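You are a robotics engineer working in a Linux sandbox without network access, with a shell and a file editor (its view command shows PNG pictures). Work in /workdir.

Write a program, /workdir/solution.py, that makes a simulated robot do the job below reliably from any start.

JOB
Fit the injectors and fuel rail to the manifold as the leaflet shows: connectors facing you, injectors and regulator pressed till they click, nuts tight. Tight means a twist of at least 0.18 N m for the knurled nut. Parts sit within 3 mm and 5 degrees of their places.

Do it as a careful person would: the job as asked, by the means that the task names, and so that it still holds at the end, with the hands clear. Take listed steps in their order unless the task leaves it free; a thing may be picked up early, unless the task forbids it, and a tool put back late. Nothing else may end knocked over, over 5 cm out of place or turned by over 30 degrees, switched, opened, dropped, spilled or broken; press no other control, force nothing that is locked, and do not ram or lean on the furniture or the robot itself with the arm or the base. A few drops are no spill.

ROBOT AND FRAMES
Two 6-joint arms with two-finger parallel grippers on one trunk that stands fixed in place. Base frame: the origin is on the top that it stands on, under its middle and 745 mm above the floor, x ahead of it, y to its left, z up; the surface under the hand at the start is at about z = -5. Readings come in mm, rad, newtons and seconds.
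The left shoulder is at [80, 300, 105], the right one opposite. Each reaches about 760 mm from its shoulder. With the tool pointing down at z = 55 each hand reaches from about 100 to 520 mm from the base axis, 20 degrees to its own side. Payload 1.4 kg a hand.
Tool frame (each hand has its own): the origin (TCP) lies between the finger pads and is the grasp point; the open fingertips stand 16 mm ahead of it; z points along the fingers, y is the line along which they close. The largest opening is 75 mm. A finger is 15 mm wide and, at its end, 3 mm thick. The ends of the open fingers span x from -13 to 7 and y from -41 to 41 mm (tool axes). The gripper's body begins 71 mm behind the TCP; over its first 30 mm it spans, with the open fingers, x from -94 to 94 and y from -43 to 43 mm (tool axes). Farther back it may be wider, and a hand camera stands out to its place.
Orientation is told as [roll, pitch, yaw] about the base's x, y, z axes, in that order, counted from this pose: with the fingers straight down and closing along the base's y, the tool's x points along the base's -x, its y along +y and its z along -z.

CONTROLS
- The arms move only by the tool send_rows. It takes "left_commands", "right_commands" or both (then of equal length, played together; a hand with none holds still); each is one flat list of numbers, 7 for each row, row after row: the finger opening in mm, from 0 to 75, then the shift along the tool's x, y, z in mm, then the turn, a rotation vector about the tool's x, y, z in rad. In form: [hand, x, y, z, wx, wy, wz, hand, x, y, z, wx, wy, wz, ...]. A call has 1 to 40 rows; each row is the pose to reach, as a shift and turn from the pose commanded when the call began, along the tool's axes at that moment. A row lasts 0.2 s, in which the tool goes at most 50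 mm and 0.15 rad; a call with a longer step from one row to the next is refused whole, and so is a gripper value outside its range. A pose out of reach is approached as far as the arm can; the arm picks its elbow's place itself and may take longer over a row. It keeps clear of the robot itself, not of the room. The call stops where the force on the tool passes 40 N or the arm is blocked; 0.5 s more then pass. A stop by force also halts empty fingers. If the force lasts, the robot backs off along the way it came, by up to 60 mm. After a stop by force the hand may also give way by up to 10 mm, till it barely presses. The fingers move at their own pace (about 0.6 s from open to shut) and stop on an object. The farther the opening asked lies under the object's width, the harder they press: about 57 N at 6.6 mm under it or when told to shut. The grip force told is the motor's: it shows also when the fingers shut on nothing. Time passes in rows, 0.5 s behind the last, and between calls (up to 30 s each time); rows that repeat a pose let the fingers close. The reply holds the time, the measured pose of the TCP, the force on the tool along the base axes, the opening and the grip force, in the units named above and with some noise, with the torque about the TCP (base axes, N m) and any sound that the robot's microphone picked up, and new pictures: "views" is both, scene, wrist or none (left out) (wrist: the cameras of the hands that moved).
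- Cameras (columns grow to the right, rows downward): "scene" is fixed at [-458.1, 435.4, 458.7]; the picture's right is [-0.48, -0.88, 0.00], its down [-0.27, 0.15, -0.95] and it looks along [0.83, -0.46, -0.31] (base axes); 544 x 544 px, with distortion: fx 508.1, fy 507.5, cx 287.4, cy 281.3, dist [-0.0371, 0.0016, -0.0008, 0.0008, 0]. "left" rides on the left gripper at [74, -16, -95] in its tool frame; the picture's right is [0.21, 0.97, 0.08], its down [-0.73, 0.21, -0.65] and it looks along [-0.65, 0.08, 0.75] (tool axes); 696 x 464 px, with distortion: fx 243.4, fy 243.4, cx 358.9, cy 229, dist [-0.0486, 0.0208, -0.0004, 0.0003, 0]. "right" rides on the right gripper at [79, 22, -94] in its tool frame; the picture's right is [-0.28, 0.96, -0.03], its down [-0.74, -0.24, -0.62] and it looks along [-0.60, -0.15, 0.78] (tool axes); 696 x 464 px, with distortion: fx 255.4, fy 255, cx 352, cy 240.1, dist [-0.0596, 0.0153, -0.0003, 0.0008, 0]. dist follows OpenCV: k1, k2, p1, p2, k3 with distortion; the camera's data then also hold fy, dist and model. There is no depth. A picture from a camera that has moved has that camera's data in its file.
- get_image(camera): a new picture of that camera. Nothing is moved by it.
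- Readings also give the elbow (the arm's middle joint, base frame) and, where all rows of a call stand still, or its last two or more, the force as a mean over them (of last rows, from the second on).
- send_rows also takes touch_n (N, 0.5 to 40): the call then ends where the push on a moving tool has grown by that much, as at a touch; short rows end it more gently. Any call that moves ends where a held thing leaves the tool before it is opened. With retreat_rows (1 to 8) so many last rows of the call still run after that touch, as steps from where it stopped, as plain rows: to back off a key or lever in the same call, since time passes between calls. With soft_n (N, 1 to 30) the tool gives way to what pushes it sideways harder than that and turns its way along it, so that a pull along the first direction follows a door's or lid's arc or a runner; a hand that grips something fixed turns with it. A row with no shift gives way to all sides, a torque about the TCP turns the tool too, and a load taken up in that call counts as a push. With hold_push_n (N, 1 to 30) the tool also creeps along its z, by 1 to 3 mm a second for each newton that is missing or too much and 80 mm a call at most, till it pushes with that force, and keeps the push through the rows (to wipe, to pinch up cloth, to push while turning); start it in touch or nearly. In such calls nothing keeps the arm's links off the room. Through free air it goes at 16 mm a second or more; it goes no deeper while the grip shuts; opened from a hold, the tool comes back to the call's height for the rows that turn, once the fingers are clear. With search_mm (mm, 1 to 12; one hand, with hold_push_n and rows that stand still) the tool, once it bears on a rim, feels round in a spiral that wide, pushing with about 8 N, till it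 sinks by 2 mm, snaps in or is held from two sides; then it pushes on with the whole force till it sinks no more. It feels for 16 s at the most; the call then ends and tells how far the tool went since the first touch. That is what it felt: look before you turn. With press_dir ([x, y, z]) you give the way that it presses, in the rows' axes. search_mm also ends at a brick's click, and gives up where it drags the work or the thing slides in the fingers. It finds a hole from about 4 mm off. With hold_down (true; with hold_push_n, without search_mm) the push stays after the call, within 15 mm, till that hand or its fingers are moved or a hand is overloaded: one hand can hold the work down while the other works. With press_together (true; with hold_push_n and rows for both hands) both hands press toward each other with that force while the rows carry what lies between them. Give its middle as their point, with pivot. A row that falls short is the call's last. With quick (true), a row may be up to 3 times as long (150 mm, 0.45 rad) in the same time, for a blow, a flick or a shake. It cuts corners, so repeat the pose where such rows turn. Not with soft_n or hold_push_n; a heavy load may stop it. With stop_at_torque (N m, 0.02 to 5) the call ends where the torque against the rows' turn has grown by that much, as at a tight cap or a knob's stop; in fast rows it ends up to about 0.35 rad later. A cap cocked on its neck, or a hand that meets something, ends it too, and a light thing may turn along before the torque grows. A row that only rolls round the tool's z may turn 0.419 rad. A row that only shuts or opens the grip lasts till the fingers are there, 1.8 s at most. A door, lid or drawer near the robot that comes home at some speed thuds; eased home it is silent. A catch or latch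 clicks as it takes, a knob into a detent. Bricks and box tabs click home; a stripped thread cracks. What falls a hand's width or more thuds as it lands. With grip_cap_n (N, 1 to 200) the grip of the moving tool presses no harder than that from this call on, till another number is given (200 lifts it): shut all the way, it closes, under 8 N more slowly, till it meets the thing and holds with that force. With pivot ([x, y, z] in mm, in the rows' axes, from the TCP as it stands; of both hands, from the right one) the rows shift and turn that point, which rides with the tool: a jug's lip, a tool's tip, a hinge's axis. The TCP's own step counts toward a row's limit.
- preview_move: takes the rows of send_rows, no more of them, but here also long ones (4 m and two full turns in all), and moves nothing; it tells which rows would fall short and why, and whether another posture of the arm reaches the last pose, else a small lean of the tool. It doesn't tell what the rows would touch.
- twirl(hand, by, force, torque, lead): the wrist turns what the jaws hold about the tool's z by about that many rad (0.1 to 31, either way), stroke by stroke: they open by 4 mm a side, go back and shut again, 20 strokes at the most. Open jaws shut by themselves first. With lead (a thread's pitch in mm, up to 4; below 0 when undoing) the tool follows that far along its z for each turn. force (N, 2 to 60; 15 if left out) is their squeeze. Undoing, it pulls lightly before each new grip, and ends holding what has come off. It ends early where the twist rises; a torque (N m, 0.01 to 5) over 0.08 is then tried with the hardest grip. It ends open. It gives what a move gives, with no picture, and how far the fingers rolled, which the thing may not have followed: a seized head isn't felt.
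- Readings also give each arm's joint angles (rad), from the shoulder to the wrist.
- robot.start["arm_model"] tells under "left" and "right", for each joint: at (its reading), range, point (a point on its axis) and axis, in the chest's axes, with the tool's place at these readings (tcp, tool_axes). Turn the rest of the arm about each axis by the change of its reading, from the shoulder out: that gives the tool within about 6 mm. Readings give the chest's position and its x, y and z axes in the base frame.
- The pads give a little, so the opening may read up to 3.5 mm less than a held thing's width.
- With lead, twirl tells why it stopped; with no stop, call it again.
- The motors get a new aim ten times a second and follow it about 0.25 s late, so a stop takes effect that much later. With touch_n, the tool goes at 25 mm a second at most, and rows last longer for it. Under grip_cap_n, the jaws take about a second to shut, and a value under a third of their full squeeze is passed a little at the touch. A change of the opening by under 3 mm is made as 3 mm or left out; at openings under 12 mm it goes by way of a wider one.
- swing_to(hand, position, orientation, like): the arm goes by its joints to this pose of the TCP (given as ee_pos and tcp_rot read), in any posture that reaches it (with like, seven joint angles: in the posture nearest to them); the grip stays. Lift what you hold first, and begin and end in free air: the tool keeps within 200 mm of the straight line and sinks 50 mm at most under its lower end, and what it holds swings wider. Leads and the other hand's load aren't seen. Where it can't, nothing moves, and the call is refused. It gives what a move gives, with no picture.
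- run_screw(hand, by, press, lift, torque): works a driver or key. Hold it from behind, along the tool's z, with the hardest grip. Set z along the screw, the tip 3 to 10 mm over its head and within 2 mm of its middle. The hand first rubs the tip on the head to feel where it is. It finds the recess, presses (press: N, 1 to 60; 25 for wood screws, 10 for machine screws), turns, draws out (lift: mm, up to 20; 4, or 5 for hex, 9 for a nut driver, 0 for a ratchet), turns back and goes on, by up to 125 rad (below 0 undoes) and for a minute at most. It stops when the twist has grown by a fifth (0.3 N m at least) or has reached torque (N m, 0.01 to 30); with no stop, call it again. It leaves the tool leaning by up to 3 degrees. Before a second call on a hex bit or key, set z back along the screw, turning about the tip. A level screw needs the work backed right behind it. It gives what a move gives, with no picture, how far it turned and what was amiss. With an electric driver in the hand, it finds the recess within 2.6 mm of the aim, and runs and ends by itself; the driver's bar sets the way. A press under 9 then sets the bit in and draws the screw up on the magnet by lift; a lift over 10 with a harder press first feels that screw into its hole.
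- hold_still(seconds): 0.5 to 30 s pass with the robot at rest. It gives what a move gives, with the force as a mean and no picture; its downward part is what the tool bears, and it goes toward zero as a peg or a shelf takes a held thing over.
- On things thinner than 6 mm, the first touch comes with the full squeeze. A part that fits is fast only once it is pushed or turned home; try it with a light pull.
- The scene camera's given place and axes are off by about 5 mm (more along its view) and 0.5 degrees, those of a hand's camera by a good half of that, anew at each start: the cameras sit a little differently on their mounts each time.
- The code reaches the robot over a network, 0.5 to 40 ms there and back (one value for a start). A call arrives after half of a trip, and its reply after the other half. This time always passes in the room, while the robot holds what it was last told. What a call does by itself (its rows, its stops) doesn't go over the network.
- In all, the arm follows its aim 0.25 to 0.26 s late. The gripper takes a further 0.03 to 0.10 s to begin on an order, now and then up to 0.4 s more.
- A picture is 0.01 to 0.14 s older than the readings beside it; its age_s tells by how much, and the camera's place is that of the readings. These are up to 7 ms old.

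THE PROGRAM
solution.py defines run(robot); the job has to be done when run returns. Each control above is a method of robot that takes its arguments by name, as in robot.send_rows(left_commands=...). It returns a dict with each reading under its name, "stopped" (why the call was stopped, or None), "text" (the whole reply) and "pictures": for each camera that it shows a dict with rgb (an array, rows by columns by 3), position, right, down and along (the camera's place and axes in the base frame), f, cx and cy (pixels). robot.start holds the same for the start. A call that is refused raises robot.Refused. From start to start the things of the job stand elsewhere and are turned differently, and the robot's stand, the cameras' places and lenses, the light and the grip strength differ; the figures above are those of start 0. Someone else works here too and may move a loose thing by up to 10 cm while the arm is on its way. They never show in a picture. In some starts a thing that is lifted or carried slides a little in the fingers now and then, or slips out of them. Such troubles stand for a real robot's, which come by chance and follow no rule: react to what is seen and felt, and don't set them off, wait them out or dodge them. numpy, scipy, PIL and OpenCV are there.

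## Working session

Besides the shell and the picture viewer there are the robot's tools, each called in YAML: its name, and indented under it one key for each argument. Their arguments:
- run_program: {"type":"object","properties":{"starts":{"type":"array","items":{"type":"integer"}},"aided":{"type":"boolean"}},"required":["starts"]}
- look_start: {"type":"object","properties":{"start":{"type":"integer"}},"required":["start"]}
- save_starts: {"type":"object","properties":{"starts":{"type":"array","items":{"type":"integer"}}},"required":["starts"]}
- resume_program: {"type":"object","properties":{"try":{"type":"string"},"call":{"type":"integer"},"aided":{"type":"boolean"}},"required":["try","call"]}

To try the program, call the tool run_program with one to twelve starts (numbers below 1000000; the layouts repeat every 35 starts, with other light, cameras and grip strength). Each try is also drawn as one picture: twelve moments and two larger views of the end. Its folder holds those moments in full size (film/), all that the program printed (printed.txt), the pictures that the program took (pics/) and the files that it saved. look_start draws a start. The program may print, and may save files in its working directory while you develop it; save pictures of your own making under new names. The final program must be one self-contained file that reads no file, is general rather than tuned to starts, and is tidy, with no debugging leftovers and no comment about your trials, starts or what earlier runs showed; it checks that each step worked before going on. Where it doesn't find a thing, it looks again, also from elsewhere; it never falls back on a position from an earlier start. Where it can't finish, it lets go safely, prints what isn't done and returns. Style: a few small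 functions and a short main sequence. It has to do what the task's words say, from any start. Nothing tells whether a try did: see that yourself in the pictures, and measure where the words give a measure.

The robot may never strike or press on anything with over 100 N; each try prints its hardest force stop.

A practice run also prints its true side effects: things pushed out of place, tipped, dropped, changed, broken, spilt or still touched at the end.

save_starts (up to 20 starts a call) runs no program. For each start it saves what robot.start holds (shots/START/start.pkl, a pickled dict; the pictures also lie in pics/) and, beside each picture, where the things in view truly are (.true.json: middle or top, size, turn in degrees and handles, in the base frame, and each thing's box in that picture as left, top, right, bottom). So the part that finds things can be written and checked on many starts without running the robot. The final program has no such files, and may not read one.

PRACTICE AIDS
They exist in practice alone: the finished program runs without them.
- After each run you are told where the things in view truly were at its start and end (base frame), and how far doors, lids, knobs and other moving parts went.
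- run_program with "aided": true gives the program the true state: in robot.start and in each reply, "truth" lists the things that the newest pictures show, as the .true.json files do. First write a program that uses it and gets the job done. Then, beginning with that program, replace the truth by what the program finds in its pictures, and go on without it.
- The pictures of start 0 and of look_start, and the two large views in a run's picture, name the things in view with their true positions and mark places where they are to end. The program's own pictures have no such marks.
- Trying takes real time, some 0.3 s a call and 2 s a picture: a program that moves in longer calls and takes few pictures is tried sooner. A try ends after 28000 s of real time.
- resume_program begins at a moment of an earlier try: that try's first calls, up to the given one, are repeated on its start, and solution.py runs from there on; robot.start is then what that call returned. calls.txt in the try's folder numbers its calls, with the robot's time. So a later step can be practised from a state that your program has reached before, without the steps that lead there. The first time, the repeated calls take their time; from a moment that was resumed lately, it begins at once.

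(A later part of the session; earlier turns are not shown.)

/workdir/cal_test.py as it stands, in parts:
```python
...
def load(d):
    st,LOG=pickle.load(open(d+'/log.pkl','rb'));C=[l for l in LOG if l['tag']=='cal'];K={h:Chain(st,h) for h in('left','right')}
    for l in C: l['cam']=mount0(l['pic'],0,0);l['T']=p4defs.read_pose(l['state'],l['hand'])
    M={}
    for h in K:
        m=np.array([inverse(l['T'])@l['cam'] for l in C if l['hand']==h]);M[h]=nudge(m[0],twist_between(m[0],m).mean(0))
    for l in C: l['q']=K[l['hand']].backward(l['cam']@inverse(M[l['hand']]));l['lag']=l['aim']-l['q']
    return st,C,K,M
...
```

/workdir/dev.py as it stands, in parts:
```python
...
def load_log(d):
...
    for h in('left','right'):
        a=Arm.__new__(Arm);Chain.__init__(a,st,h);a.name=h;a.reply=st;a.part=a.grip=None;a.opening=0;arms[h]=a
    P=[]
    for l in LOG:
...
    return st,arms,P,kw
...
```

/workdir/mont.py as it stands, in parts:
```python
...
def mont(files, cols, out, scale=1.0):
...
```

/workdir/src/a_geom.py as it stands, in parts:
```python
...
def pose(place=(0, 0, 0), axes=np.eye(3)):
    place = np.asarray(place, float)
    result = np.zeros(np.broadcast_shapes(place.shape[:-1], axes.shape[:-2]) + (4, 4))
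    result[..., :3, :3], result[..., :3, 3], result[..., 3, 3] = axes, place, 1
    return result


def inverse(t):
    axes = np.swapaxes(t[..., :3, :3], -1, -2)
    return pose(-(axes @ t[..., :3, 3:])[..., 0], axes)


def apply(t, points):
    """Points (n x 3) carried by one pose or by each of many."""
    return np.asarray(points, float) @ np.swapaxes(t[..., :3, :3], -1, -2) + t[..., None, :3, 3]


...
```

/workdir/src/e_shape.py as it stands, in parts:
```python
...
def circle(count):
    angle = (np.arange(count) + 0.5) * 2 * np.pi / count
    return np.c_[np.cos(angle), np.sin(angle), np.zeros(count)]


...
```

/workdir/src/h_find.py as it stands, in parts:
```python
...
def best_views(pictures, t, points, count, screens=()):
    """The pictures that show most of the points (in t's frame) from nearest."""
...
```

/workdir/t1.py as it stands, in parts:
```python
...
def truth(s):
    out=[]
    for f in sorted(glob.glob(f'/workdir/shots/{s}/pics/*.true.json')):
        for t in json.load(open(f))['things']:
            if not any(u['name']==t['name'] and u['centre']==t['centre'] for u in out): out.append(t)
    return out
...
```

```bash
cd /workdir && cat src/g_fit.py src/h_find.py dbg.py p7.py dev.py d2.py t1.py recal.py
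```

```text
# ---------------------------------------------------------------- fitting shapes to pictures

def leeway(t, shift, turn, about_point=None, axes=np.eye(3)):
    """Twists (columns) by which a pose may be off: shifts along the given axes and turns about them."""
    lever = t[:3, 3] - (t[:3, 3] if about_point is None else about_point)
    turns = axes * turn
    twists = np.block([[axes * shift, np.cross(turns.T, lever).T], [np.zeros((3, 3)), turns], [np.zeros((1, 6))]])
    return twists[:, twists.any(0)]


def outline(shape, t, picture, screens=()):
    """The edges that a picture should show of a shape: points, pixels, normals and weights."""
    eye = apply(inverse(t), [picture.eye])[0]
    points, ways = shape.edges(eye)
    world = apply(t, points)
    shown = np.flatnonzero(picture.shows(world))
    shown = shown[~shape.hides(eye, points[shown])]
    for screen in screens:
        shown = shown[~screen.hides(picture.eye, world[shown])]
    pixels = picture.project(world[shown])
    along = picture.project(world[shown] + 0.2 * ways[shown] @ t[:3, :3].T) - pixels
    return world[shown], pixels, unit(along[:, ::-1] * [1, -1]), np.minimum(1, 5 * norm(along))


def edge_peaks(picture, pixels, normals, steps):
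    """At each step along each normal: how clear an edge lies there, and exactly where."""
    across = pixels[:, None] + np.r_[steps[0] - 1, steps[0] - 0.5, steps, steps[-1] + 0.5, steps[-1] + 1][:, None] * normals[:, None]
    a, b = (picture.sample(across + side * normals[:, None, ::-1] * [1, -1]) for side in (-0.8, 0.8))
    change = norm((a + b)[:, 2:] - (a + b)[:, :-2]) / 2
    before, peak, after = change[:, :-2], change[:, 1:-1], change[:, 2:]
    clear = np.maximum(peak - 0.6 * norm(a - b)[:, 2:-2], 0) * (peak > before) * (peak >= after)
    exact = steps + np.clip((after - before) / (4 * np.maximum(2 * peak - before - after, 1e-6)), -0.25, 0.25)
    return clear ** 2 / (clear ** 2 + 2.5 ** 2) * (0.6 + 0.4 * clear / (clear + 10)), exact


def edge_pass(shape, t, pictures, twists, screens, guesses, reach, blurs):
    """Moves guesses (multiples of the twists) to where edges agree. Returns the best, its support and its firmness."""
    steps, rows = np.arange(-2 * int(reach), 2 * int(reach) + 1) / 2, []
    for picture in pictures:
        points, pixels, normals, weights = outline(shape, t, picture, screens)
        if len(points) > 8:
            slope = ((picture.project(points[:, None] + 0.1 * np.eye(3)) - pixels[:, None]) * normals[:, None]).sum(-1) / 0.1
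            lever = points - t[:3, 3]
            rows.append((np.c_[slope, np.cross(lever, slope), (lever * slope).sum(1)] @ twists,
                         weights / np.sqrt(1 + weights.sum() / 40), *edge_peaks(picture, pixels, normals, steps)))
    if not rows:
        return guesses[0], 0.0, np.eye(twists.shape[1])
    slopes, weights, clear, exact = map(np.concatenate, zip(*rows))
    size, lines, centre = twists.shape[1], np.arange(len(slopes)), guesses[0]
    squares = (slopes[:, :, None] * slopes[:, None]).reshape(len(slopes), -1)
    for blur in blurs:
        kernel = np.exp(-((steps[:, None] - steps) / blur) ** 2 / 2)
        found = clear @ kernel
        target = (clear * exact) @ kernel / (found + 1e-6)
        found[:, [0, -1]] = 0
        for _ in range(4):
            index = np.clip(np.rint(2 * ((guesses - centre) @ slopes.T - steps[0])), 0, len(steps) - 1).astype(int)
            near = found[lines, index]
            trust = weights * near / (near + 0.3) / (0.25 + 0.25 * blur ** 2)
            firmness = (trust @ squares).reshape(-1, size, size) + np.eye(size)
            guesses = centre + np.linalg.solve(firmness, ((trust * target[lines, index]) @ slopes - centre)[..., None])[..., 0]
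        support = np.minimum(near, 1) @ weights
        order = np.argsort(0.3 * (guesses ** 2).sum(1) - support)[:len(guesses) // 2 + 1]
        guesses = guesses[order]
    return guesses[0], support[order[0]] / weights.sum(), firmness[order[0]]


def fit(shape, t, pictures, twists, screens=(), tries=80, reach=9):
    """The pose near t at which a shape's edges lie best on those in the pictures, its support (0 to 1) and its scale.

    A seventh row of the twists lets the scale change.
    """
    x = np.zeros(twists.shape[1])
    passes = [(tries, reach, np.geomspace(reach / 3, 0.9, 6)), (tries // 8, 4, (1.3, 1.0, 0.8)), (0, 3, (0.8, 0.7))]
    for count, reach, blurs in passes[tries == 0:]:
        guesses = x + np.random.default_rng(0).normal(size=(count + 1, len(x))) * (np.arange(count + 1) > 0)[:, None] * (1 if count == tries else 0.2)
        change = twists @ x
        x, support, _ = edge_pass(shape.moved(scale=1 + change[6]) if change[6] else shape, nudge(t, change[:6]), pictures,
                                  twists, screens, guesses, reach, blurs)
    change = twists @ x
    return nudge(t, change[:6]), support, 1 + change[6]


# ---------------------------------------------------------------- finding things

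def bench_grid(z, step=2.0):
    return np.stack(np.meshgrid(np.arange(20, 740, step), np.arange(-640, 640, step), [z], indexing="ij"), -1)[:, :, 0]


def plan_view(pictures, layer, points, steep=3):
    """The mean of a layer of the pictures at the points; views from close above count most."""
    total, weights = 0, 1e-9
    for picture in pictures:
        away = norm(points - picture.eye)
        weight = picture.read(picture.unhidden, points) * np.maximum((picture.eye[2] - points[..., 2]) / away, 0.05) ** steep * (250 / away) ** 2
        total, weights = total + weight * picture.read(layer(picture), points), weights + weight
    return (total / (weights + 0.01)).astype(np.float32)


def summits(values, points, count, apart=5):
    """The points at which the values have their highest local maxima."""
    tops = np.argwhere(values >= cv2.dilate(values, np.ones((2 * apart + 1,) * 2)))
    tops = tops[np.argsort(-values[tuple(tops.T)])[:count]]
    return points[tuple(tops.T)]


def best_views(pictures, t, points, count, screens=()):
    """The pictures that show most of the points (in t's frame) from nearest."""
    points, merits = apply(t, points), []
    for picture in pictures:
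        shown = picture.shows(points)
        for screen in screens:
            shown &= ~screen.hides(picture.eye, points)
        merits.append((shown / np.maximum(norm(points - picture.eye), 150)).sum())
    return [pictures[k] for k in np.argsort(merits)[::-1][:count] if merits[k] > 0]


def holes(pictures, z, count):
    """The places at height z that look most like dark holes in something light."""
    grid = bench_grid(z)
    light = plan_view(pictures, lambda picture: picture.lab[..., 0].copy(), grid)
    depth = cv2.GaussianBlur(cv2.morphologyEx(light, cv2.MORPH_CLOSE, np.ones((1, 9))), (0, 0), 0.8)
    depth = np.minimum(depth, cv2.GaussianBlur(cv2.morphologyEx(light, cv2.MORPH_CLOSE, np.ones((9, 1))), (0, 0), 0.8))
    return summits(depth - cv2.GaussianBlur(light, (0, 0), 0.8), grid, count)


def facing(left, right, z):
    """An upright pose midway between two points, with y toward the first."""
    y = unit(left - right)
    return pose([*(left + right)[:2] / 2, z], np.c_[np.cross(y, Z), y, Z])


def find_manifold(pictures):
    """The manifold's pose and the scale of all parts."""
    spots, guesses = holes(pictures, BLOCK_HEIGHT - 2, 40), []
    for left, right in itertools.permutations(spots, 2):
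        for i, j in itertools.combinations(range(4), 2):
            scale = norm(left - right) / (PORTS[i][1] - PORTS[j][1])
            if abs(scale - 1) < 0.13 and unit(left - right)[1] > 0.3:
                t = facing(left, right, scale * BLOCK_HEIGHT) @ pose([0, -scale * (PORTS[i][1] + PORTS[j][1]) / 2, 0])
                miss = norm(apply(t, np.c_[PORTS, [-2] * 4] * scale)[:, None] - spots).min(1)
                guesses.append((np.minimum(miss, 6).sum(), t, scale))
    found = []
    for _, t, scale in sorted(guesses, key=lambda guess: guess[0]):
        if len(found) < 4 and all(norm(t[:3, 3] - other[:3, 3]) > 20 for other, _, _ in found):
            views = best_views(pictures, t, np.c_[PORTS, [0] * 4], 8)
            twists = np.c_[leeway(t, [2, 2, 1.5], [0.002, 0.002, 0.015]), [0, 0, 0, 0, 0, 0, 0.015]]
            t, support, growth = fit(MANIFOLD.moved(scale=scale), t, views, twists, tries=40)
            found.append((t, support, scale * growth))
    return max(found, key=lambda one: one[1], default=(None, 0, 1))


def find_rail(pictures, shape, scale, screens):
    spots, found = holes(pictures, 10.5 * scale, 40), []
    for left, right in itertools.permutations(spots, 2):
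        if abs(norm(left - right) - 152 * scale) < 4:
            t = facing(left, right, 0) @ pose([-26 * scale, 0, 0])
            views = best_views(pictures, t, np.c_[PORTS, [30] * 4], 6, screens)
            found.append(fit(shape, t, views, leeway(t, [2, 2, 2], [0.01, 0.04, 0.015]), screens, tries=24)[:2])
    return sorted(found, key=lambda one: -one[1])


def balance_colours(arms, pictures, manifold, scale):
    """Sets each camera's gains so that the block's top looks grey."""
    spots = apply(manifold, scale * np.array([[x, y, 0] for x in (-15, 5, 33) for y in (-140, -100, -55, 0, 55, 100, 140)]))
    for arm in arms:
        seen = [p.read(p.rgb, spots[p.shows(spots) & (unit(p.eye - spots)[:, 2] > 0.5)].reshape(1, -1, 3))[0]
                for p in pictures if p.arm is arm and (p.shows(spots) & (unit(p.eye - spots)[:, 2] > 0.5)).any()]
        grey = np.median(np.vstack(seen), axis=0)
        arm.gains = (grey.mean() / grey).astype(np.float32)


def ramp(values, low, high):
    return np.clip((values - low) / (high - low), 0, 1)


@functools.lru_cache(maxsize=150)
def tint_layer(picture, tint):
    """The logarithm of how well each pixel has the tint."""
    rgb = cv2.GaussianBlur(picture.rgb * picture.arm.gains / 255, (0, 0), 0.8)
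    light, red, yellow = cv2.split(cv2.cvtColor(np.minimum(rgb, 1), cv2.COLOR_RGB2Lab))
    if tint == "green":
        share = ramp(-red, 10, 18) * ramp(yellow, -2, 6) * ramp(yellow - red, 16, 28)
    elif tint == "dark":
        share = ramp(rgb[..., 2] / np.median(rgb[..., 2][picture.unhidden > 0]), 0.9, 0.6)
    else:
        share = ramp(yellow + red / 2, 4, 14) * ramp(red, -18, -10)
        share = np.maximum(share, ramp(picture.lab[..., 0], 85, 95)) if tint == "brass" else share
    return np.log(0.08 + 0.92 * share) - np.log(0.08)


def tint_at(pictures, tint, points, steep=0):
    """From 0 to 1: whether all the pictures show the tint at the points."""
    return (np.exp(plan_view(pictures, lambda picture: tint_layer(picture, tint), points, steep)) - 1) * 0.08 / 0.92


class Kind:
    """A kind of thing: its shape, the tint of some of its solids, and the ways in which it rests on the bench."""

    def __init__(self, name, count, shape, tint, tilts, tinted=slice(None), round_=False):
        self.name, self.count, self.shape, self.tint, self.round = name, count, shape, tint, round_
        self.skin = shape.skin(2.5)
        self.radius = norm(self.skin - (self.skin.min(0) + self.skin.max(0)) / 2).max()
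        coloured = Shape(shape.solids[tinted])
        spots = np.random.default_rng(0).uniform(self.skin.min(0) - 8, self.skin.max(0) + 8, (4000, 3))
        depth = coloured.distance(spots)
        self.inside, self.outside = spots[depth < -1][:40], spots[(depth > 3) & (depth < 7)][:40]
        self.middle = spots[depth < 0].mean(0)
        self.rests = [pose([0, 0, -(self.skin @ axes[2]).min()], axes) for axes in spin(np.reshape(tilts, (-1, 3)))]

    def likeness(self, poses, pictures):
        """How well the tint fills the thing at each pose, less how far it spills over."""
        share = tint_at(pictures, self.tint, apply(poses, np.vstack([self.inside, self.outside])))
        return share[:, :len(self.inside)].mean(1) - 0.8 * share[:, len(self.inside):].mean(1)


def make_kinds(scale):
    quarter = np.pi / 2
    kinds = [Kind("seal", 4, SEAL.moved(scale=scale), "green", [0, 0, 0], round_=True),
             Kind("spacer", 2, SPACER.moved(scale=scale), "dark", [0, 0, 0], round_=True),
             Kind("injector", 4, INJECTOR.moved(scale=scale), "warm", [[quarter, 0, 0], [-quarter, 0, 0]], slice(2, None)),
             Kind("nut", 2, NUT.moved(scale=scale), "brass", [0, 0, 0], slice(1), round_=True),
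             Kind("regulator", 1, REGULATOR.moved(scale=scale), "brass", [1.82, 0, 0], slice(1, None), round_=True),
             Kind("rail", 1, RAIL.moved(scale=scale), None, [0, 0, 0])]
    for name, size in STAND_SIZES.items():
        half = np.array(size) * scale / 2
        kinds.append(Kind(name, 1, box(-half, half), "warm", [[0, 0, 0], [quarter, 0, 0]]))
    return {kind.name: kind for kind in kinds}


def guess_poses(kind, spot, pictures, tumbled):
    """A few different poses near a spot that suit the tints in the pictures."""
    rng = np.random.default_rng(0)
    poses = pose(axes=about(Z, rng.uniform(-np.pi, np.pi, 600))) @ np.array(kind.rests)[rng.integers(len(kind.rests), size=600)]
    free = np.array([1, 1, 0, 0, 0, 1.0])
    if tumbled:
        poses, free = pose(axes=Rotation.random(2500, random_state=rng).as_matrix()), np.ones(6)
    middles = poses @ pose(kind.middle)
    middles[:, :3, 3] += (spot + rng.normal(size=(len(poses), 3)) * (1 + kind.radius / 15) - middles[:, :3, 3]) * free[:3]
    likeness, chosen = kind.likeness(middles @ pose(-kind.middle), pictures), []
    for k in np.argsort(-likeness)[:200]:
        turns = [middles[k, :3, :3].T @ other[:3, :3] for other in chosen]
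        if len(chosen) < (8 if tumbled else 4) and all(turn[2, 2] < 0.85 if kind.round else np.trace(turn) < 2.7 for turn in turns):
            chosen.append(middles[k])
    middles = np.array(chosen)
    for size in (1, 0.7, 0.5, 0.3):
        twists = rng.normal(size=(50, len(middles), 6)) * np.repeat([4, min(0.25, 6 / kind.radius)], 3) * free * size
        twists[0] = 0
        tried = nudge(middles, twists)
        likeness = kind.likeness((tried @ pose(-kind.middle)).reshape(-1, 4, 4), pictures).reshape(50, -1)
        middles = tried[likeness.argmax(0), np.arange(len(middles))]
    return (middles @ pose(-kind.middle))[likeness.max(0) > max(0.7 * likeness.max(), 0.12)]


def sightings(kind, pictures, screens, tumbled=False, near=None):
    """Poses at which the pictures may show a thing of this kind, each with a merit from 0 to 1."""
    heights = (12, 26, 42, 58) if tumbled else {round(apply(rest, [kind.middle])[0, 2]) for rest in kind.rests}
    spots = []
    for z in heights:
        grid = bench_grid(z, 4.0)
        share = tint_at(pictures, kind.tint, grid, steep=2) * (Shape([s for screen in screens for s in screen.solids]).distance(grid) > 0)
        share = cv2.GaussianBlur(share.astype(np.float32), (0, 0), norm(kind.inside - kind.middle).mean() / 7)
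        spots += list(summits(share, grid, kind.count + 7, 3))
    found = []
    for spot in spots:
        views = best_views(pictures, pose(spot), 12 * circle(4), 7, screens)
        if not views or tint_at(views, kind.tint, spot + 6 * circle(6)[None]).mean() < 0.2:
            continue
        for t in guess_poses(kind, spot, views, tumbled):
            middle = apply(t, [kind.middle])[0]
            swing = min(0.12, 3 / kind.radius)
            t, support, _ = fit(kind.shape, t, views, leeway(t, [2.5, 2.5, 2.5 if tumbled else 1], [swing if tumbled else 0.01] * 2 + [swing], middle), screens, 24, 6)
            found.append((support, kind.likeness(t[None], views)[0], t))
    return sorted(found, key=lambda one: -one[0] * one[1])

import pickle,time
OUT=open('out.txt','w')
def log(*a): print(*a,file=OUT,flush=True)
np.set_printoptions(suppress=True,linewidth=200,precision=2)
def slim(r): return {k:v for k,v in r.items() if k!='pictures'}
LOG=[]
def keep(p,tag,**kw):
    LOG.append(dict(tag=tag,hand=p.arm.name,errors=p.arm.errors.copy(),foot=p.arm.foot,told_mount=p.arm.told_mount,**{k:v for k,v in p.__dict__.items() if k in('rgb','opening','lens','distortion','motors','lag','pose','tool','joints')},**kw));return p
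def dump(robot,**kw): pickle.dump((slim(robot.start),LOG,kw),open('log.pkl','wb'))
def run(robot):
    arms=[Arm(robot,h) for h in('left','right')]
    truth=[]
    gi=robot.get_image
    first=[Picture(a,robot.start['pictures'][a.name]) for a in arms]
    pics=survey(arms);pts=calibrate(arms,pics)
    for p in first: p.locate();keep(p,'first')
    for p in pics: keep(p,'cal')
    for a in arms:
        a.glide([SURVEY[-1]],rest=1)
        for w in(75,40,20):
            a.play([a.aim]*2,opening=w);keep(a.look(),'open')
        a.glide([PARK])
    dump(robot,pts=pts,scene=robot.start['pictures']['scene'])
import os;os.environ.setdefault('OPENBLAS_NUM_THREADS','1')
import glob,pickle,sys,json,time,os
for _f in sorted(glob.glob('/workdir/src/*.py')): exec(compile(open(_f).read(),_f,'exec'))
from mont import mont
np.set_printoptions(suppress=True,linewidth=200,precision=2)
class FakeRobot:
    def __init__(s,st): s.start=st
def load_log(d):
    st,LOG,kw=pickle.load(open(d if d.endswith('pkl') else d+'/log.pkl','rb'));arms={}
    for h in('left','right'):
        a=Arm.__new__(Arm);Chain.__init__(a,st,h);a.name=h;a.reply=st;a.part=a.grip=None;a.opening=0;arms[h]=a
    P=[]
    for l in LOG:
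        p=Picture.__new__(Picture);p.__dict__.update(l);p.arm=arms[l['hand']];p.arm.told_mount=l['told_mount'];p.arm.assume(np.r_[l['errors'],[0]*3][:30]);p.arm.foot=l.get('foot',p.arm.foot);P.append(p)
    return st,arms,P,kw
def vcrop(p,c,size,out=330,up=Z,gain=1.):
    z=unit(c-p.eye);x=unit(np.cross(z,up));y=np.cross(z,x);g=np.linspace(-size/2,size/2,out);U,V=np.meshgrid(g,g)
    uv=p.project(c+U[...,None]*x+V[...,None]*y).astype(np.float32);im=cv2.remap(p.rgb[...,::-1],uv[...,0],uv[...,1],cv2.INTER_CUBIC)
    if gain!=1: im=(255*(im/255.)**(1/gain)).astype(np.uint8)
    def f(P):
        d=np.asarray(P,float)-p.eye;d=d*(norm(c-p.eye)/(d@z))[...,None];return (np.stack([d@x,d@y],-1)/size+.5)*(out-1)
    return im,f
def dline(im,a,b,col): cv2.line(im,tuple((np.clip(a,-2e3,2e3)*16).astype(int)),tuple((np.clip(b,-2e3,2e3)*16).astype(int)),col,1,cv2.LINE_AA,4)
def wire(im,f,shape,T,col):
    for c in shape.solids:
        h=ConvexHull(c);uv=f(apply(T,c))
        for k,s in enumerate(h.simplices):
            for m,nb in enumerate(h.neighbors[k]):
                if nb>k and h.equations[k,:3]@h.equations[nb,:3]<.9: a,b=np.delete(s,m);dline(im,uv[a],uv[b],col)
from dev import *
from t1 import truth
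N={'seal':'injector seal','spacer':'rail spacer','injector':'orange injector','nut':'knurled nut','regulator':'pressure regulator','rail':'fuel rail'}
for s in map(int,sys.argv[1:]):
    st,arms,P,kw=load_log(f'sv/{s}.pkl');P=[p for p in P if p.tag=='cal'];M,sc=pickle.load(open(f'sv/m{s}.pkl','rb'));balance_colours(arms.values(),P,M,sc)
    K=make_kinds(sc);tr=truth(s);scr=[MANIFOLD.moved(M,sc)]
    for n,k in K.items():
      if n=='rail':continue
      for tum in([0,1] if n=='injector' else [0]):
        t0=time.time();f=sightings(k,P,scr,tum);out=[];seen=[]
        for sup,lk,t in f:
            c=apply(t,[(k.skin.min(0)+k.skin.max(0))/2])[0]
            if any(norm(c-o)<15 for o in seen):continue
            seen.append(c);ok=any(norm(c-u['centre'])<20 and u['name']==N.get(n,n) for u in tr)
            out.append('%s%.2f/%.2f'%('+' if ok else '-',sup,lk))
        print(s,n[:12],'%.0fs'%(time.time()-t0),' '.join(out[:k.count+3]),flush=True)
import json,glob,numpy as np
def truth(s):
    out=[]
    for f in sorted(glob.glob(f'/workdir/shots/{s}/pics/*.true.json')):
        for t in json.load(open(f))['things']:
            if not any(u['name']==t['name'] and u['centre']==t['centre'] for u in out): out.append(t)
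    return out
if __name__=='__main__':
  for s in range(25):
    T=truth(s);g=lambda n:[t for t in T if t['name']==n]
    f=lambda n:'x'.join('%d'%v for v in g(n)[0]['size']) if g(n) else '-'
    print(s,f('fuel rail'),f('orange injector'),f('rail spacer'),f('knurled nut'),f('injector seal'),f('pressure regulator'),f('injector stand'),f('regulator stand'),'tilts nut',[t['tilt'] for t in g('knurled nut')],'seal',set(t['tilt'] for t in g('injector seal')),'sp',set(t['tilt'] for t in g('rail spacer')),'reg',[t['tilt'] for t in g('pressure regulator')],'rail',[t['tilt'] for t in g('fuel rail')],'inj',[t['tilt'] for t in g('orange injector')])
# re-calibrate stored surveys offline -> sv/N.pkl
from dev import *
from t1 import truth
for d in sys.argv[1:]:
    s=int(d.split('start')[1]);st,arms,P,kw=load_log(d);t0=time.time()
    cal=[p for p in P if p.tag=='cal'];pts=calibrate(list(arms.values()),cal)
    L=[]
    for p in P:
        p.locate();L.append(dict(tag=p.tag,hand=p.arm.name,errors=p.arm.errors,foot=p.arm.foot,told_mount=p.arm.told_mount,**{k:v for k,v in p.__dict__.items() if k in('rgb','opening','lens','distortion','motors','lag','pose','tool','joints')}))
    b=pts[(abs(pts-[300,0,0])<[300,550,6]).all(1)]
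    print(s,'%.0fs'%(time.time()-t0),len(pts),'bench mad %.2f'%np.median(abs(b[:,2])),*[(a.errors[12:18]*1000)[[1,2,3,4]] for a in arms.values()],*[a.errors[18:21] for a in arms.values()],arms['left'].errors[24:27],flush=True)
    pickle.dump((st,L,dict(pts=pts)),open(f'sv/{s}.pkl','wb'))
```

View /workdir/start0/pics/000_scene.png

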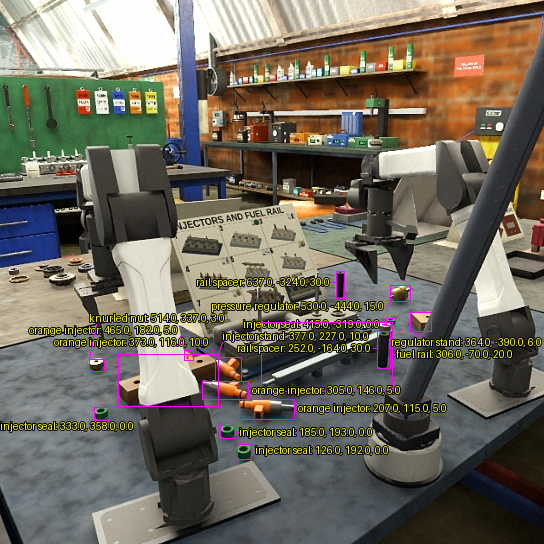

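```bash
cd /workdir && ls; ls runs v sv; cat o1.py; cat mont.py; python3 -c "
import json;d=json.load(open('shots/0/pics/000_scene.true.json'));print({k:v for k,v in d.items() if k!='things'});
for t in d['things']:print(t)"
```

```text
c1.py
cal_test.py
d1.py
d2.py
dbg.py
design.py
dev.py
err1.py
f1.py
fitkin.py
g1.py
g2.py
g3.py
k1.py
k2.py
kin.py
m1.py
m2.py
m3.py
m4.py
m5.py
mont.py
o1.py
oldfit.py
p1.py
p2.py
p3.py
p4.py
p4defs.py
p4m.py
p5.py
p6.py
p7.py
pfit.py
pics
probe_lib.py
recal.py
runs
sfm.py
shots
solution.py
src
start0
sv
t1.py
tri.py
v
vis0.py
runs:
002_start1
003_start1
004_start1
006_start1
007_start1
008_start15
008_start2
008_start22
008_start7
009_start1
010_start1
011_start0
011_start10
011_start11
011_start12
011_start2
011_start3
011_start4
011_start5
011_start6
011_start7
011_start8
011_start9

sv:
0.pkl
1.pkl
10.pkl
11.pkl
12.pkl
2.pkl
3.pkl
4.pkl
5.pkl
6.pkl
7.pkl
8.pkl
9.pkl
m0.pkl
m1.pkl
m10.pkl
m11.pkl
m12.pkl
m2.pkl
m3.pkl
m4.pkl
m5.pkl
m6.pkl
m7.pkl
m8.pkl
m9.pkl

v:
a.png
b.png
m009.pkl
man.pkl
man2.pkl
r1.txt
from dev import *
def ortho(P,z,res=2.,pw=4):
    U,V=np.meshgrid(np.arange(640,-640,-res),np.arange(700,0,-res));W=np.stack([V,U,0*U+z],-1);acc=[];ws=[]
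    for p in P:
        uv=p.project(W).astype(np.float32);m=np.full(p.rgb.shape[:2],1,np.uint8);m[:3]=m[-3:]=0;m[:,:3]=m[:,-3:]=0
        for c in fingers(round(p.opening)).solids+PALM.solids[:1]: cv2.fillConvexPoly(m,cv2.convexHull(p.project(apply(p.tool,c)).astype(np.int32)),0)
        m=cv2.erode(m,np.ones((9,9)))
        w=cv2.remap(m,uv,None,cv2.INTER_NEAREST)*((W-p.eye)@p.pose[:3,2]>15)*((p.eye[2]-z)/norm(W-p.eye))**pw/norm(W-p.eye)
        acc.append(cv2.remap(p.rgb[...,::-1],uv,None,cv2.INTER_LINEAR));ws.append(w)
    ws=np.array(ws);acc=np.array(acc);k=ws.argmax(0)
    return np.take_along_axis(acc,k[None,...,None],0)[0],(ws>0).sum(0)
if __name__=='__main__':
    ims=[]
    for s in map(int,sys.argv[1:]):
        st,arms,P,kw=load_log(f'sv/{s}.pkl');im,n=ortho([p for p in P if p.tag=='cal'],8,1.65);cv2.putText(im,str(s),(5,20),0,.7,(0,255,255),2);ims.append(im)
    mont(ims,2,'v/a.png')
import sys, cv2, numpy as np
def mont(files, cols, out, scale=1.0):
    ims=[cv2.imread(f) if isinstance(f,str) else f for f in files]
    ims=[cv2.resize(i,None,fx=scale,fy=scale,interpolation=cv2.INTER_AREA if scale<1 else cv2.INTER_CUBIC) for i in ims]
    h=max(i.shape[0] for i in ims); w=max(i.shape[1] for i in ims)
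    rows=(len(ims)+cols-1)//cols
    M=np.zeros((rows*h,cols*w,3),np.uint8)
    for k,i in enumerate(ims):
        M[k//cols*h:k//cols*h+i.shape[0],k%cols*w:k%cols*w+i.shape[1]]=i
    cv2.imwrite(out,M)
if __name__=='__main__':
    mont(sys.argv[4:],int(sys.argv[2]),sys.argv[1],float(sys.argv[3]))
{'time_s': 0.0}
{'name': 'injector seal', 'centre': [333.0, 358.0, 0.0], 'size': [21.0, 21.0, 11.0], 'yaw': 176.0, 'tilt': 0, 'foot_top_z': [-5.0, 6.0], 'box': [94, 407, 109, 420]}
{'name': 'injector seal', 'centre': [126.0, 192.0, 0.0], 'size': [21.0, 21.0, 11.0], 'yaw': 102.0, 'tilt': 0, 'foot_top_z': [-5.0, 6.0], 'box': [237, 444, 251, 459]}
{'name': 'injector seal', 'centre': [185.0, 193.0, 0.0], 'size': [21.0, 21.0, 11.0], 'yaw': 114.0, 'tilt': 0, 'foot_top_z': [-5.0, 6.0], 'box': [220, 425, 235, 438]}
{'name': 'injector seal', 'centre': [415.0, -319.0, 0.0], 'size': [21.0, 21.0, 11.0], 'yaw': -49.0, 'tilt': 0, 'foot_top_z': [-5.0, 6.0], 'box': [386, 318, 395, 325]}
{'name': 'fuel rail', 'centre': [306.0, -70.0, 20.0], 'size': [347.0, 55.0, 49.0], 'yaw': -78.0, 'tilt': 0, 'foot_top_z': [-5.0, 44.0], 'box': [261, 322, 392, 391]}
{'name': 'rail spacer', 'centre': [252.0, -164.0, 30.0], 'size': [20.0, 20.0, 69.0], 'yaw': 75.0, 'tilt': 0, 'foot_top_z': [-5.0, 64.0], 'box': [377, 331, 390, 368]}
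{'name': 'rail spacer', 'centre': [637.0, -324.0, 30.0], 'size': [20.0, 20.0, 69.0], 'yaw': -104.0, 'tilt': 0, 'foot_top_z': [-5.0, 64.0], 'box': [336, 271, 344, 298]}
{'name': 'orange injector', 'centre': [373.0, 116.0, 10.0], 'size': [21.0, 36.0, 93.0], 'yaw': 101.0, 'tilt': 90, 'foot_top_z': [-9.0, 29.0], 'box': [215, 357, 241, 381]}
{'name': 'orange injector', 'centre': [305.0, 146.0, 5.0], 'size': [21.0, 36.0, 93.0], 'yaw': -57.0, 'tilt': 90, 'foot_top_z': [-7.0, 17.0], 'box': [202, 381, 248, 399]}
{'name': 'orange injector', 'centre': [207.0, 115.0, 5.0], 'size': [21.0, 36.0, 93.0], 'yaw': 143.0, 'tilt': 90, 'foot_top_z': [-7.0, 17.0], 'box': [239, 399, 294, 419]}
{'name': 'orange injector', 'centre': [465.0, 182.0, 5.0], 'size': [21.0, 36.0, 93.0], 'yaw': -74.0, 'tilt': 90, 'foot_top_z': [-7.0, 17.0], 'box': [184, 350, 193, 360]}
{'name': 'knurled nut', 'centre': [514.0, 337.0, 3.0], 'size': [27.0, 27.0, 16.0], 'yaw': 77.0, 'tilt': 0, 'foot_top_z': [-5.0, 11.0], 'box': [89, 359, 104, 371]}
{'name': 'knurled nut', 'centre': [470.0, -247.0, 3.0], 'size': [27.0, 27.0, 16.0], 'yaw': -52.0, 'tilt': 0, 'foot_top_z': [-5.0, 11.0]}
{'name': 'pressure regulator', 'centre': [530.0, -444.0, 15.0], 'size': [42.0, 42.0, 61.0], 'yaw': 3.0, 'tilt': 104, 'foot_top_z': [-21.0, 51.0], 'box': [390, 285, 410, 301]}
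{'name': 'injector stand', 'centre': [377.0, 227.0, 10.0], 'size': [179.0, 42.0, 29.0], 'yaw': -79.0, 'tilt': 0, 'foot_top_z': [-5.0, 24.0], 'box': [118, 354, 218, 406]}
{'name': 'regulator stand', 'centre': [364.0, -390.0, 6.0], 'size': [63.0, 63.0, 21.0], 'yaw': -20.0, 'tilt': 0, 'foot_top_z': [-5.0, 16.0], 'box': [410, 312, 431, 331]}
```

```bash
cd /workdir && python3 o1.py 0 3 7 9
```

```text
(no output)
```

View /workdir/v/a.png

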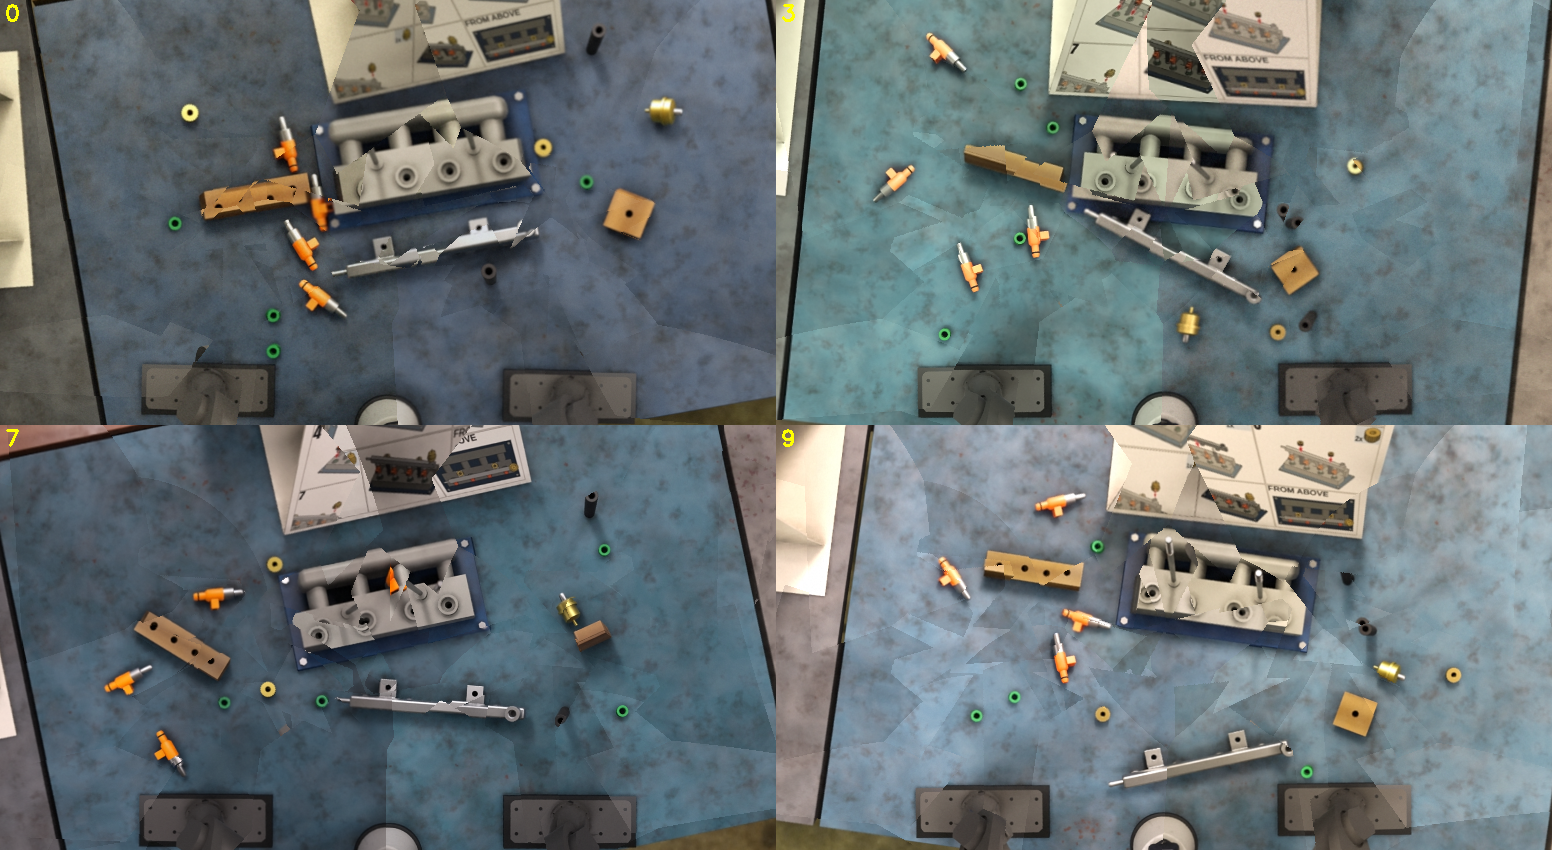

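```bash
cd /workdir && cat > l1.py <<'E'
from dev import *
ims=[]
for s in range(12):
    st,arms,P,kw=load_log(f'sv/{s}.pkl');M,sc=pickle.load(open(f'sv/m{s}.pkl','rb'))
    p=apply(inverse(M),kw['pts']);p[:,2]+=M[2,3]
    im=np.zeros((330,400,3),np.uint8)+30
    for x,y,z in p[np.argsort(p[:,2])]:
        if z>-10 and z<400:
            c=(90,90,90) if z<6 else tuple(map(int,cv2.applyColorMap(np.uint8([[min(255,40+z*.8)]]),cv2.COLORMAP_JET)[0,0]))
            cv2.circle(im,(int(200-y/4),int(200-x/4)),1,c,-1)
    cv2.putText(im,str(s),(5,20),0,.7,(0,255,255),2);ims.append(im)
    q=p[(p[:,0]>100)&(p[:,0]<400)&(abs(p[:,1])<400)&(p[:,2]>50)&(p[:,2]<330)]
    A=np.c_[q[:,1:],np.ones(len(q))];w=np.ones(len(q))
    for k in np.geomspace(30,2,20):
        c=np.linalg.lstsq(A*w[:,None],q[:,0]*w,rcond=None)[0];w=1/(1+((q[:,0]-A@c)/k)**2)
    g=q[w>.5];print(s,len(q),len(g),c,np.percentile(g[:,1],[0,1,99,100]),g[:,2].max(),M[:3,3],'%.3f'%sc)
mont(ims,4,'v/a.png')
E
python3 l1.py
```

```text
0 1378 1120 [ -0.05   0.59 158.03] [-256.34 -232.09  126.07  130.39] 242.73447747826344 [402.11 -70.86  44.23] 1.050
1 1475 1070 [  0.04   0.59 177.8 ] [-163.83 -155.58  230.02  237.34] 256.564338883736 [365.68 -38.23  43.5 ] 1.044
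2 1357 940 [ -0.03   0.6  180.81] [-126.66 -119.69  262.17  267.21] 250.99543301673006 [ 377.51 -195.21   43.69] 1.038
3 1268 800 [ -0.06   0.59 150.98] [-215.08 -214.72  201.05  210.6 ] 264.8521117616325 [382.88  -5.66  39.9 ] 0.962
4 1306 758 [ -0.06   0.58 152.45] [-167.63 -160.45  254.53  262.78] 272.4638212471521 [391.7  -95.12  39.9 ] 0.940
5 1311 997 [ -0.09   0.59 170.3 ] [-42.61 -35.32 376.33 392.84] 271.02819150224593 [355.09 -67.86  45.37] 1.069
6 1630 1166 [ -0.03   0.58 161.46] [-300.24 -288.95  124.81  133.05] 278.50832511035435 [ 384.26 -112.33   42.83] 1.027
7 683 361 [ -0.     0.58 176.6 ] [-267.52 -261.74  123.65  129.88] 253.88780845838536 [375.59   0.24  39.67] 0.950
8 1262 759 [ -0.11   0.59 152.44] [-180.92 -171.96  247.67  252.53] 249.79321535773548 [393.11 -27.47  44.34] 1.057
9 1837 1367 [ -0.03   0.58 142.74] [-211.78 -209.3   187.15  196.15] 257.73847807281373 [394.17 -84.58  39.47] 0.931
10 1348 948 [  0.02   0.57 159.67] [-223.96 -221.38  206.67  211.31] 212.75483429328094 [404.02 -65.82  44.83] 1.074
11 1640 1100 [ -0.     0.58 139.34] [-244.97 -236.94  141.16  147.55] 250.07340653548982 [400.26  16.66  42.87] 1.040
```

View /workdir/v/a.png

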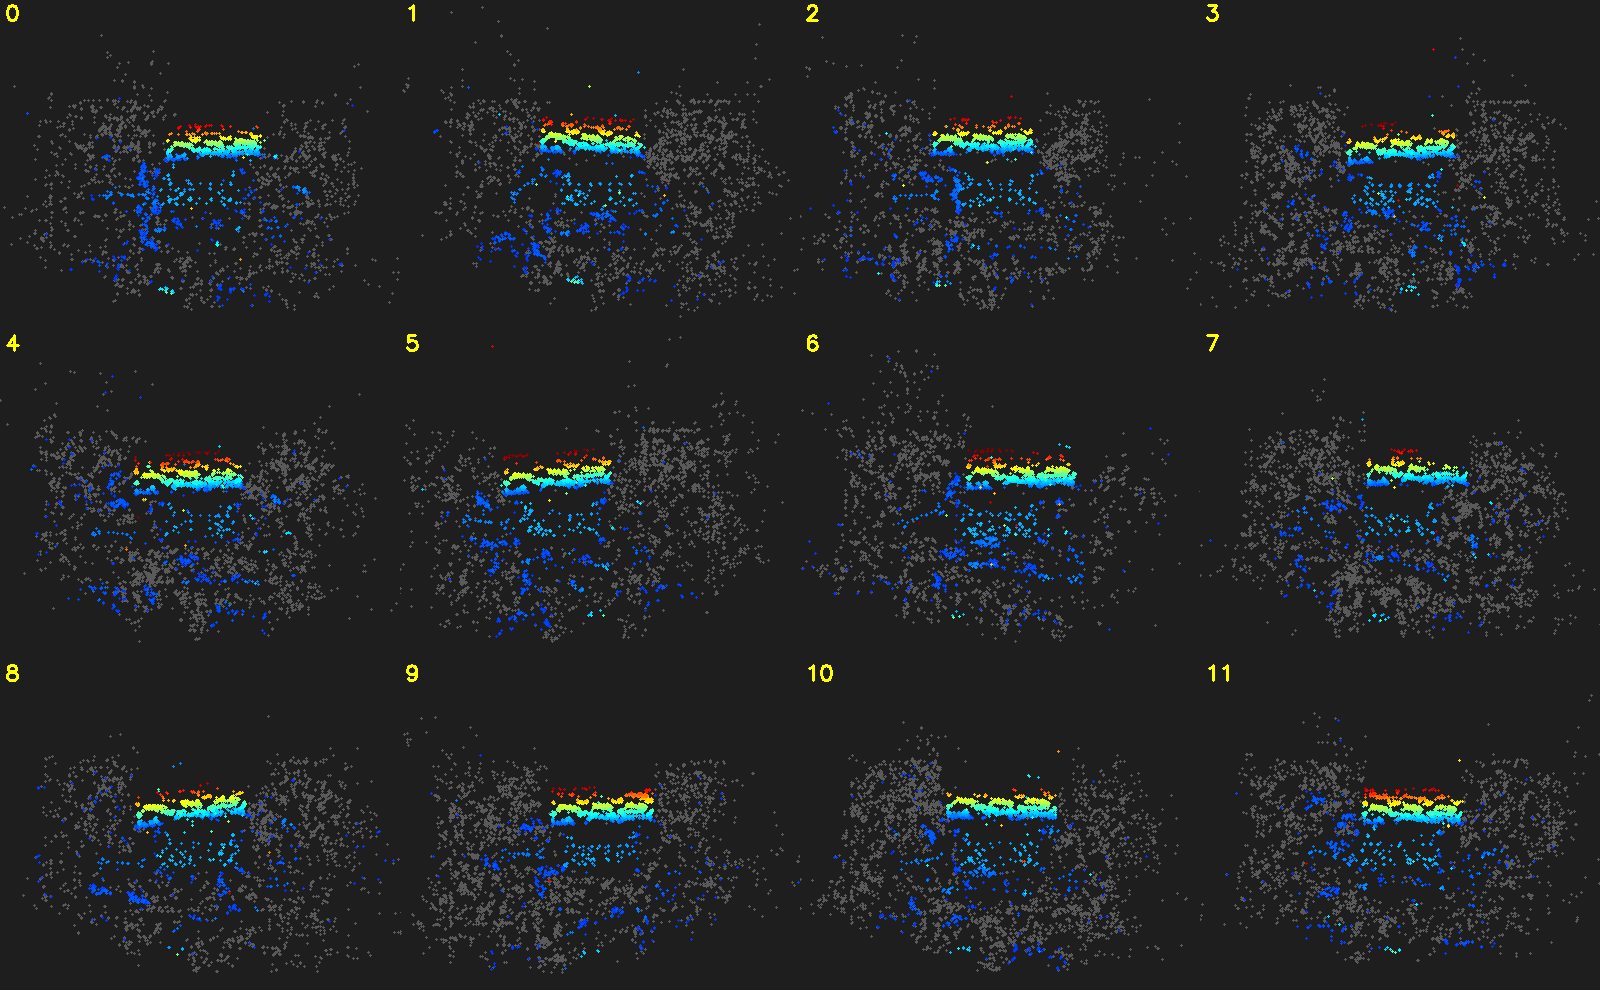

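```bash
cd /workdir && python3 - <<'E'
from t1 import *
import collections
c=collections.Counter()
for s in range(25):
    T=truth(s)
    for t in T: c[t['name']]+=1
    print(s,[(t['name'][:9],t['centre'],t['size'],t['yaw']) for t in T if 'leaf' in t['name']])
print(c)
E
```

```text
0 []
1 [('leaflet', [632.0, 56.0, 127.0], [415.0, 190.0, 262.0], -81.0)]
2 [('leaflet', [456.0, 559.0, 127.0], [411.0, 188.0, 260.0], -174.0)]
3 [('leaflet', [640.0, -39.0, 134.0], [440.0, 202.0, 278.0], -93.0)]
4 [('leaflet', [632.0, 1.0, 131.0], [444.0, 204.0, 281.0], -78.0), ('leaflet', [392.0, 665.0, 131.0], [444.0, 204.0, 281.0], -171.0)]
5 [('leaflet', [650.0, 45.0, 133.0], [443.0, 203.0, 280.0], -96.0)]
6 []
7 []
8 [('leaflet', [645.0, 54.0, 143.0], [454.0, 208.0, 287.0], -73.0), ('leaflet', [418.0, 718.0, 143.0], [454.0, 208.0, 287.0], -170.0)]
9 [('leaflet', [627.0, -130.0, 129.0], [421.0, 193.0, 266.0], -96.0)]
10 []
11 []
12 [('leaflet', [644.0, -136.0, 113.0], [389.0, 178.0, 246.0], -90.0)]
13 []
14 []
15 [('leaflet', [498.0, 597.0, 133.0], [452.0, 207.0, 285.0], -177.0)]
16 [('leaflet', [444.0, 579.0, 130.0], [417.0, 191.0, 264.0], -163.0)]
17 [('leaflet', [638.0, -150.0, 127.0], [412.0, 189.0, 260.0], -97.0), ('leaflet', [620.0, 575.0, 127.0], [412.0, 189.0, 260.0], 166.0)]
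18 []
19 []
20 [('leaflet', [479.0, 555.0, 136.0], [453.0, 208.0, 286.0], -177.0), ('leaflet', [641.0, -211.0, 136.0], [453.0, 208.0, 286.0], -88.0)]
21 [('leaflet', [658.0, -55.0, 116.0], [393.0, 180.0, 248.0], -103.0)]
22 [('leaflet', [585.0, -130.0, 127.0], [427.0, 196.0, 270.0], -102.0), ('leaflet', [621.0, 610.0, 127.0], [427.0, 196.0, 270.0], 169.0)]
23 [('leaflet', [663.0, -46.0, 124.0], [398.0, 183.0, 252.0], -87.0)]
24 [('leaflet', [637.0, -12.0, 117.0], [397.0, 182.0, 251.0], -87.0)]
Counter({'injector seal': 96, 'orange injector': 95, 'rail spacer': 49, 'knurled nut': 42, 'fuel rail': 25, 'injector stand': 25, 'pressure regulator': 22, 'regulator stand': 22, 'leaflet': 21})
```

```bash
cd /workdir && python3 - <<'E'
from dev import *
from o1 import ortho
ims=[]
for s in (2,8):
    st,arms,P,kw=load_log(f'sv/{s}.pkl');P=[p for p in P if p.tag=='cal']
    v=best_views(P,pose([450,560,60]),100*circle(8),2)
    ims+=[p.rgb[...,::-1] for p in v]
    p=kw['pts'];q=p[(abs(p[:,1])>400)&(p[:,2]>20)&(abs(p[:,1])<900)&(p[:,0]<900)];print(len(q),q[:20])
mont(ims,2,'v/a.png')
E
```

```text
16 [[ 206.85 -409.5    22.91]
 [ 332.7  -466.72   74.72]
 [ 322.08 -496.79   21.99]
 [ 340.25 -441.52   22.28]
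 [ 345.89 -501.76   21.11]
 [ 322.28 -497.36   21.16]
 [ 182.57 -520.44   26.06]
 [ 288.03 -489.75   23.42]
 [ 288.23 -490.1    22.88]
 [ 323.07 -498.55   20.45]
 [ 322.34 -497.59   21.9 ]
 [ 287.13 -488.2    25.84]
 [ 202.3  -436.42   29.71]
 [ 322.7  -497.99   20.96]
 [ 172.58 -489.16   29.8 ]
 [ 202.67 -416.68   24.28]]
0 []
```

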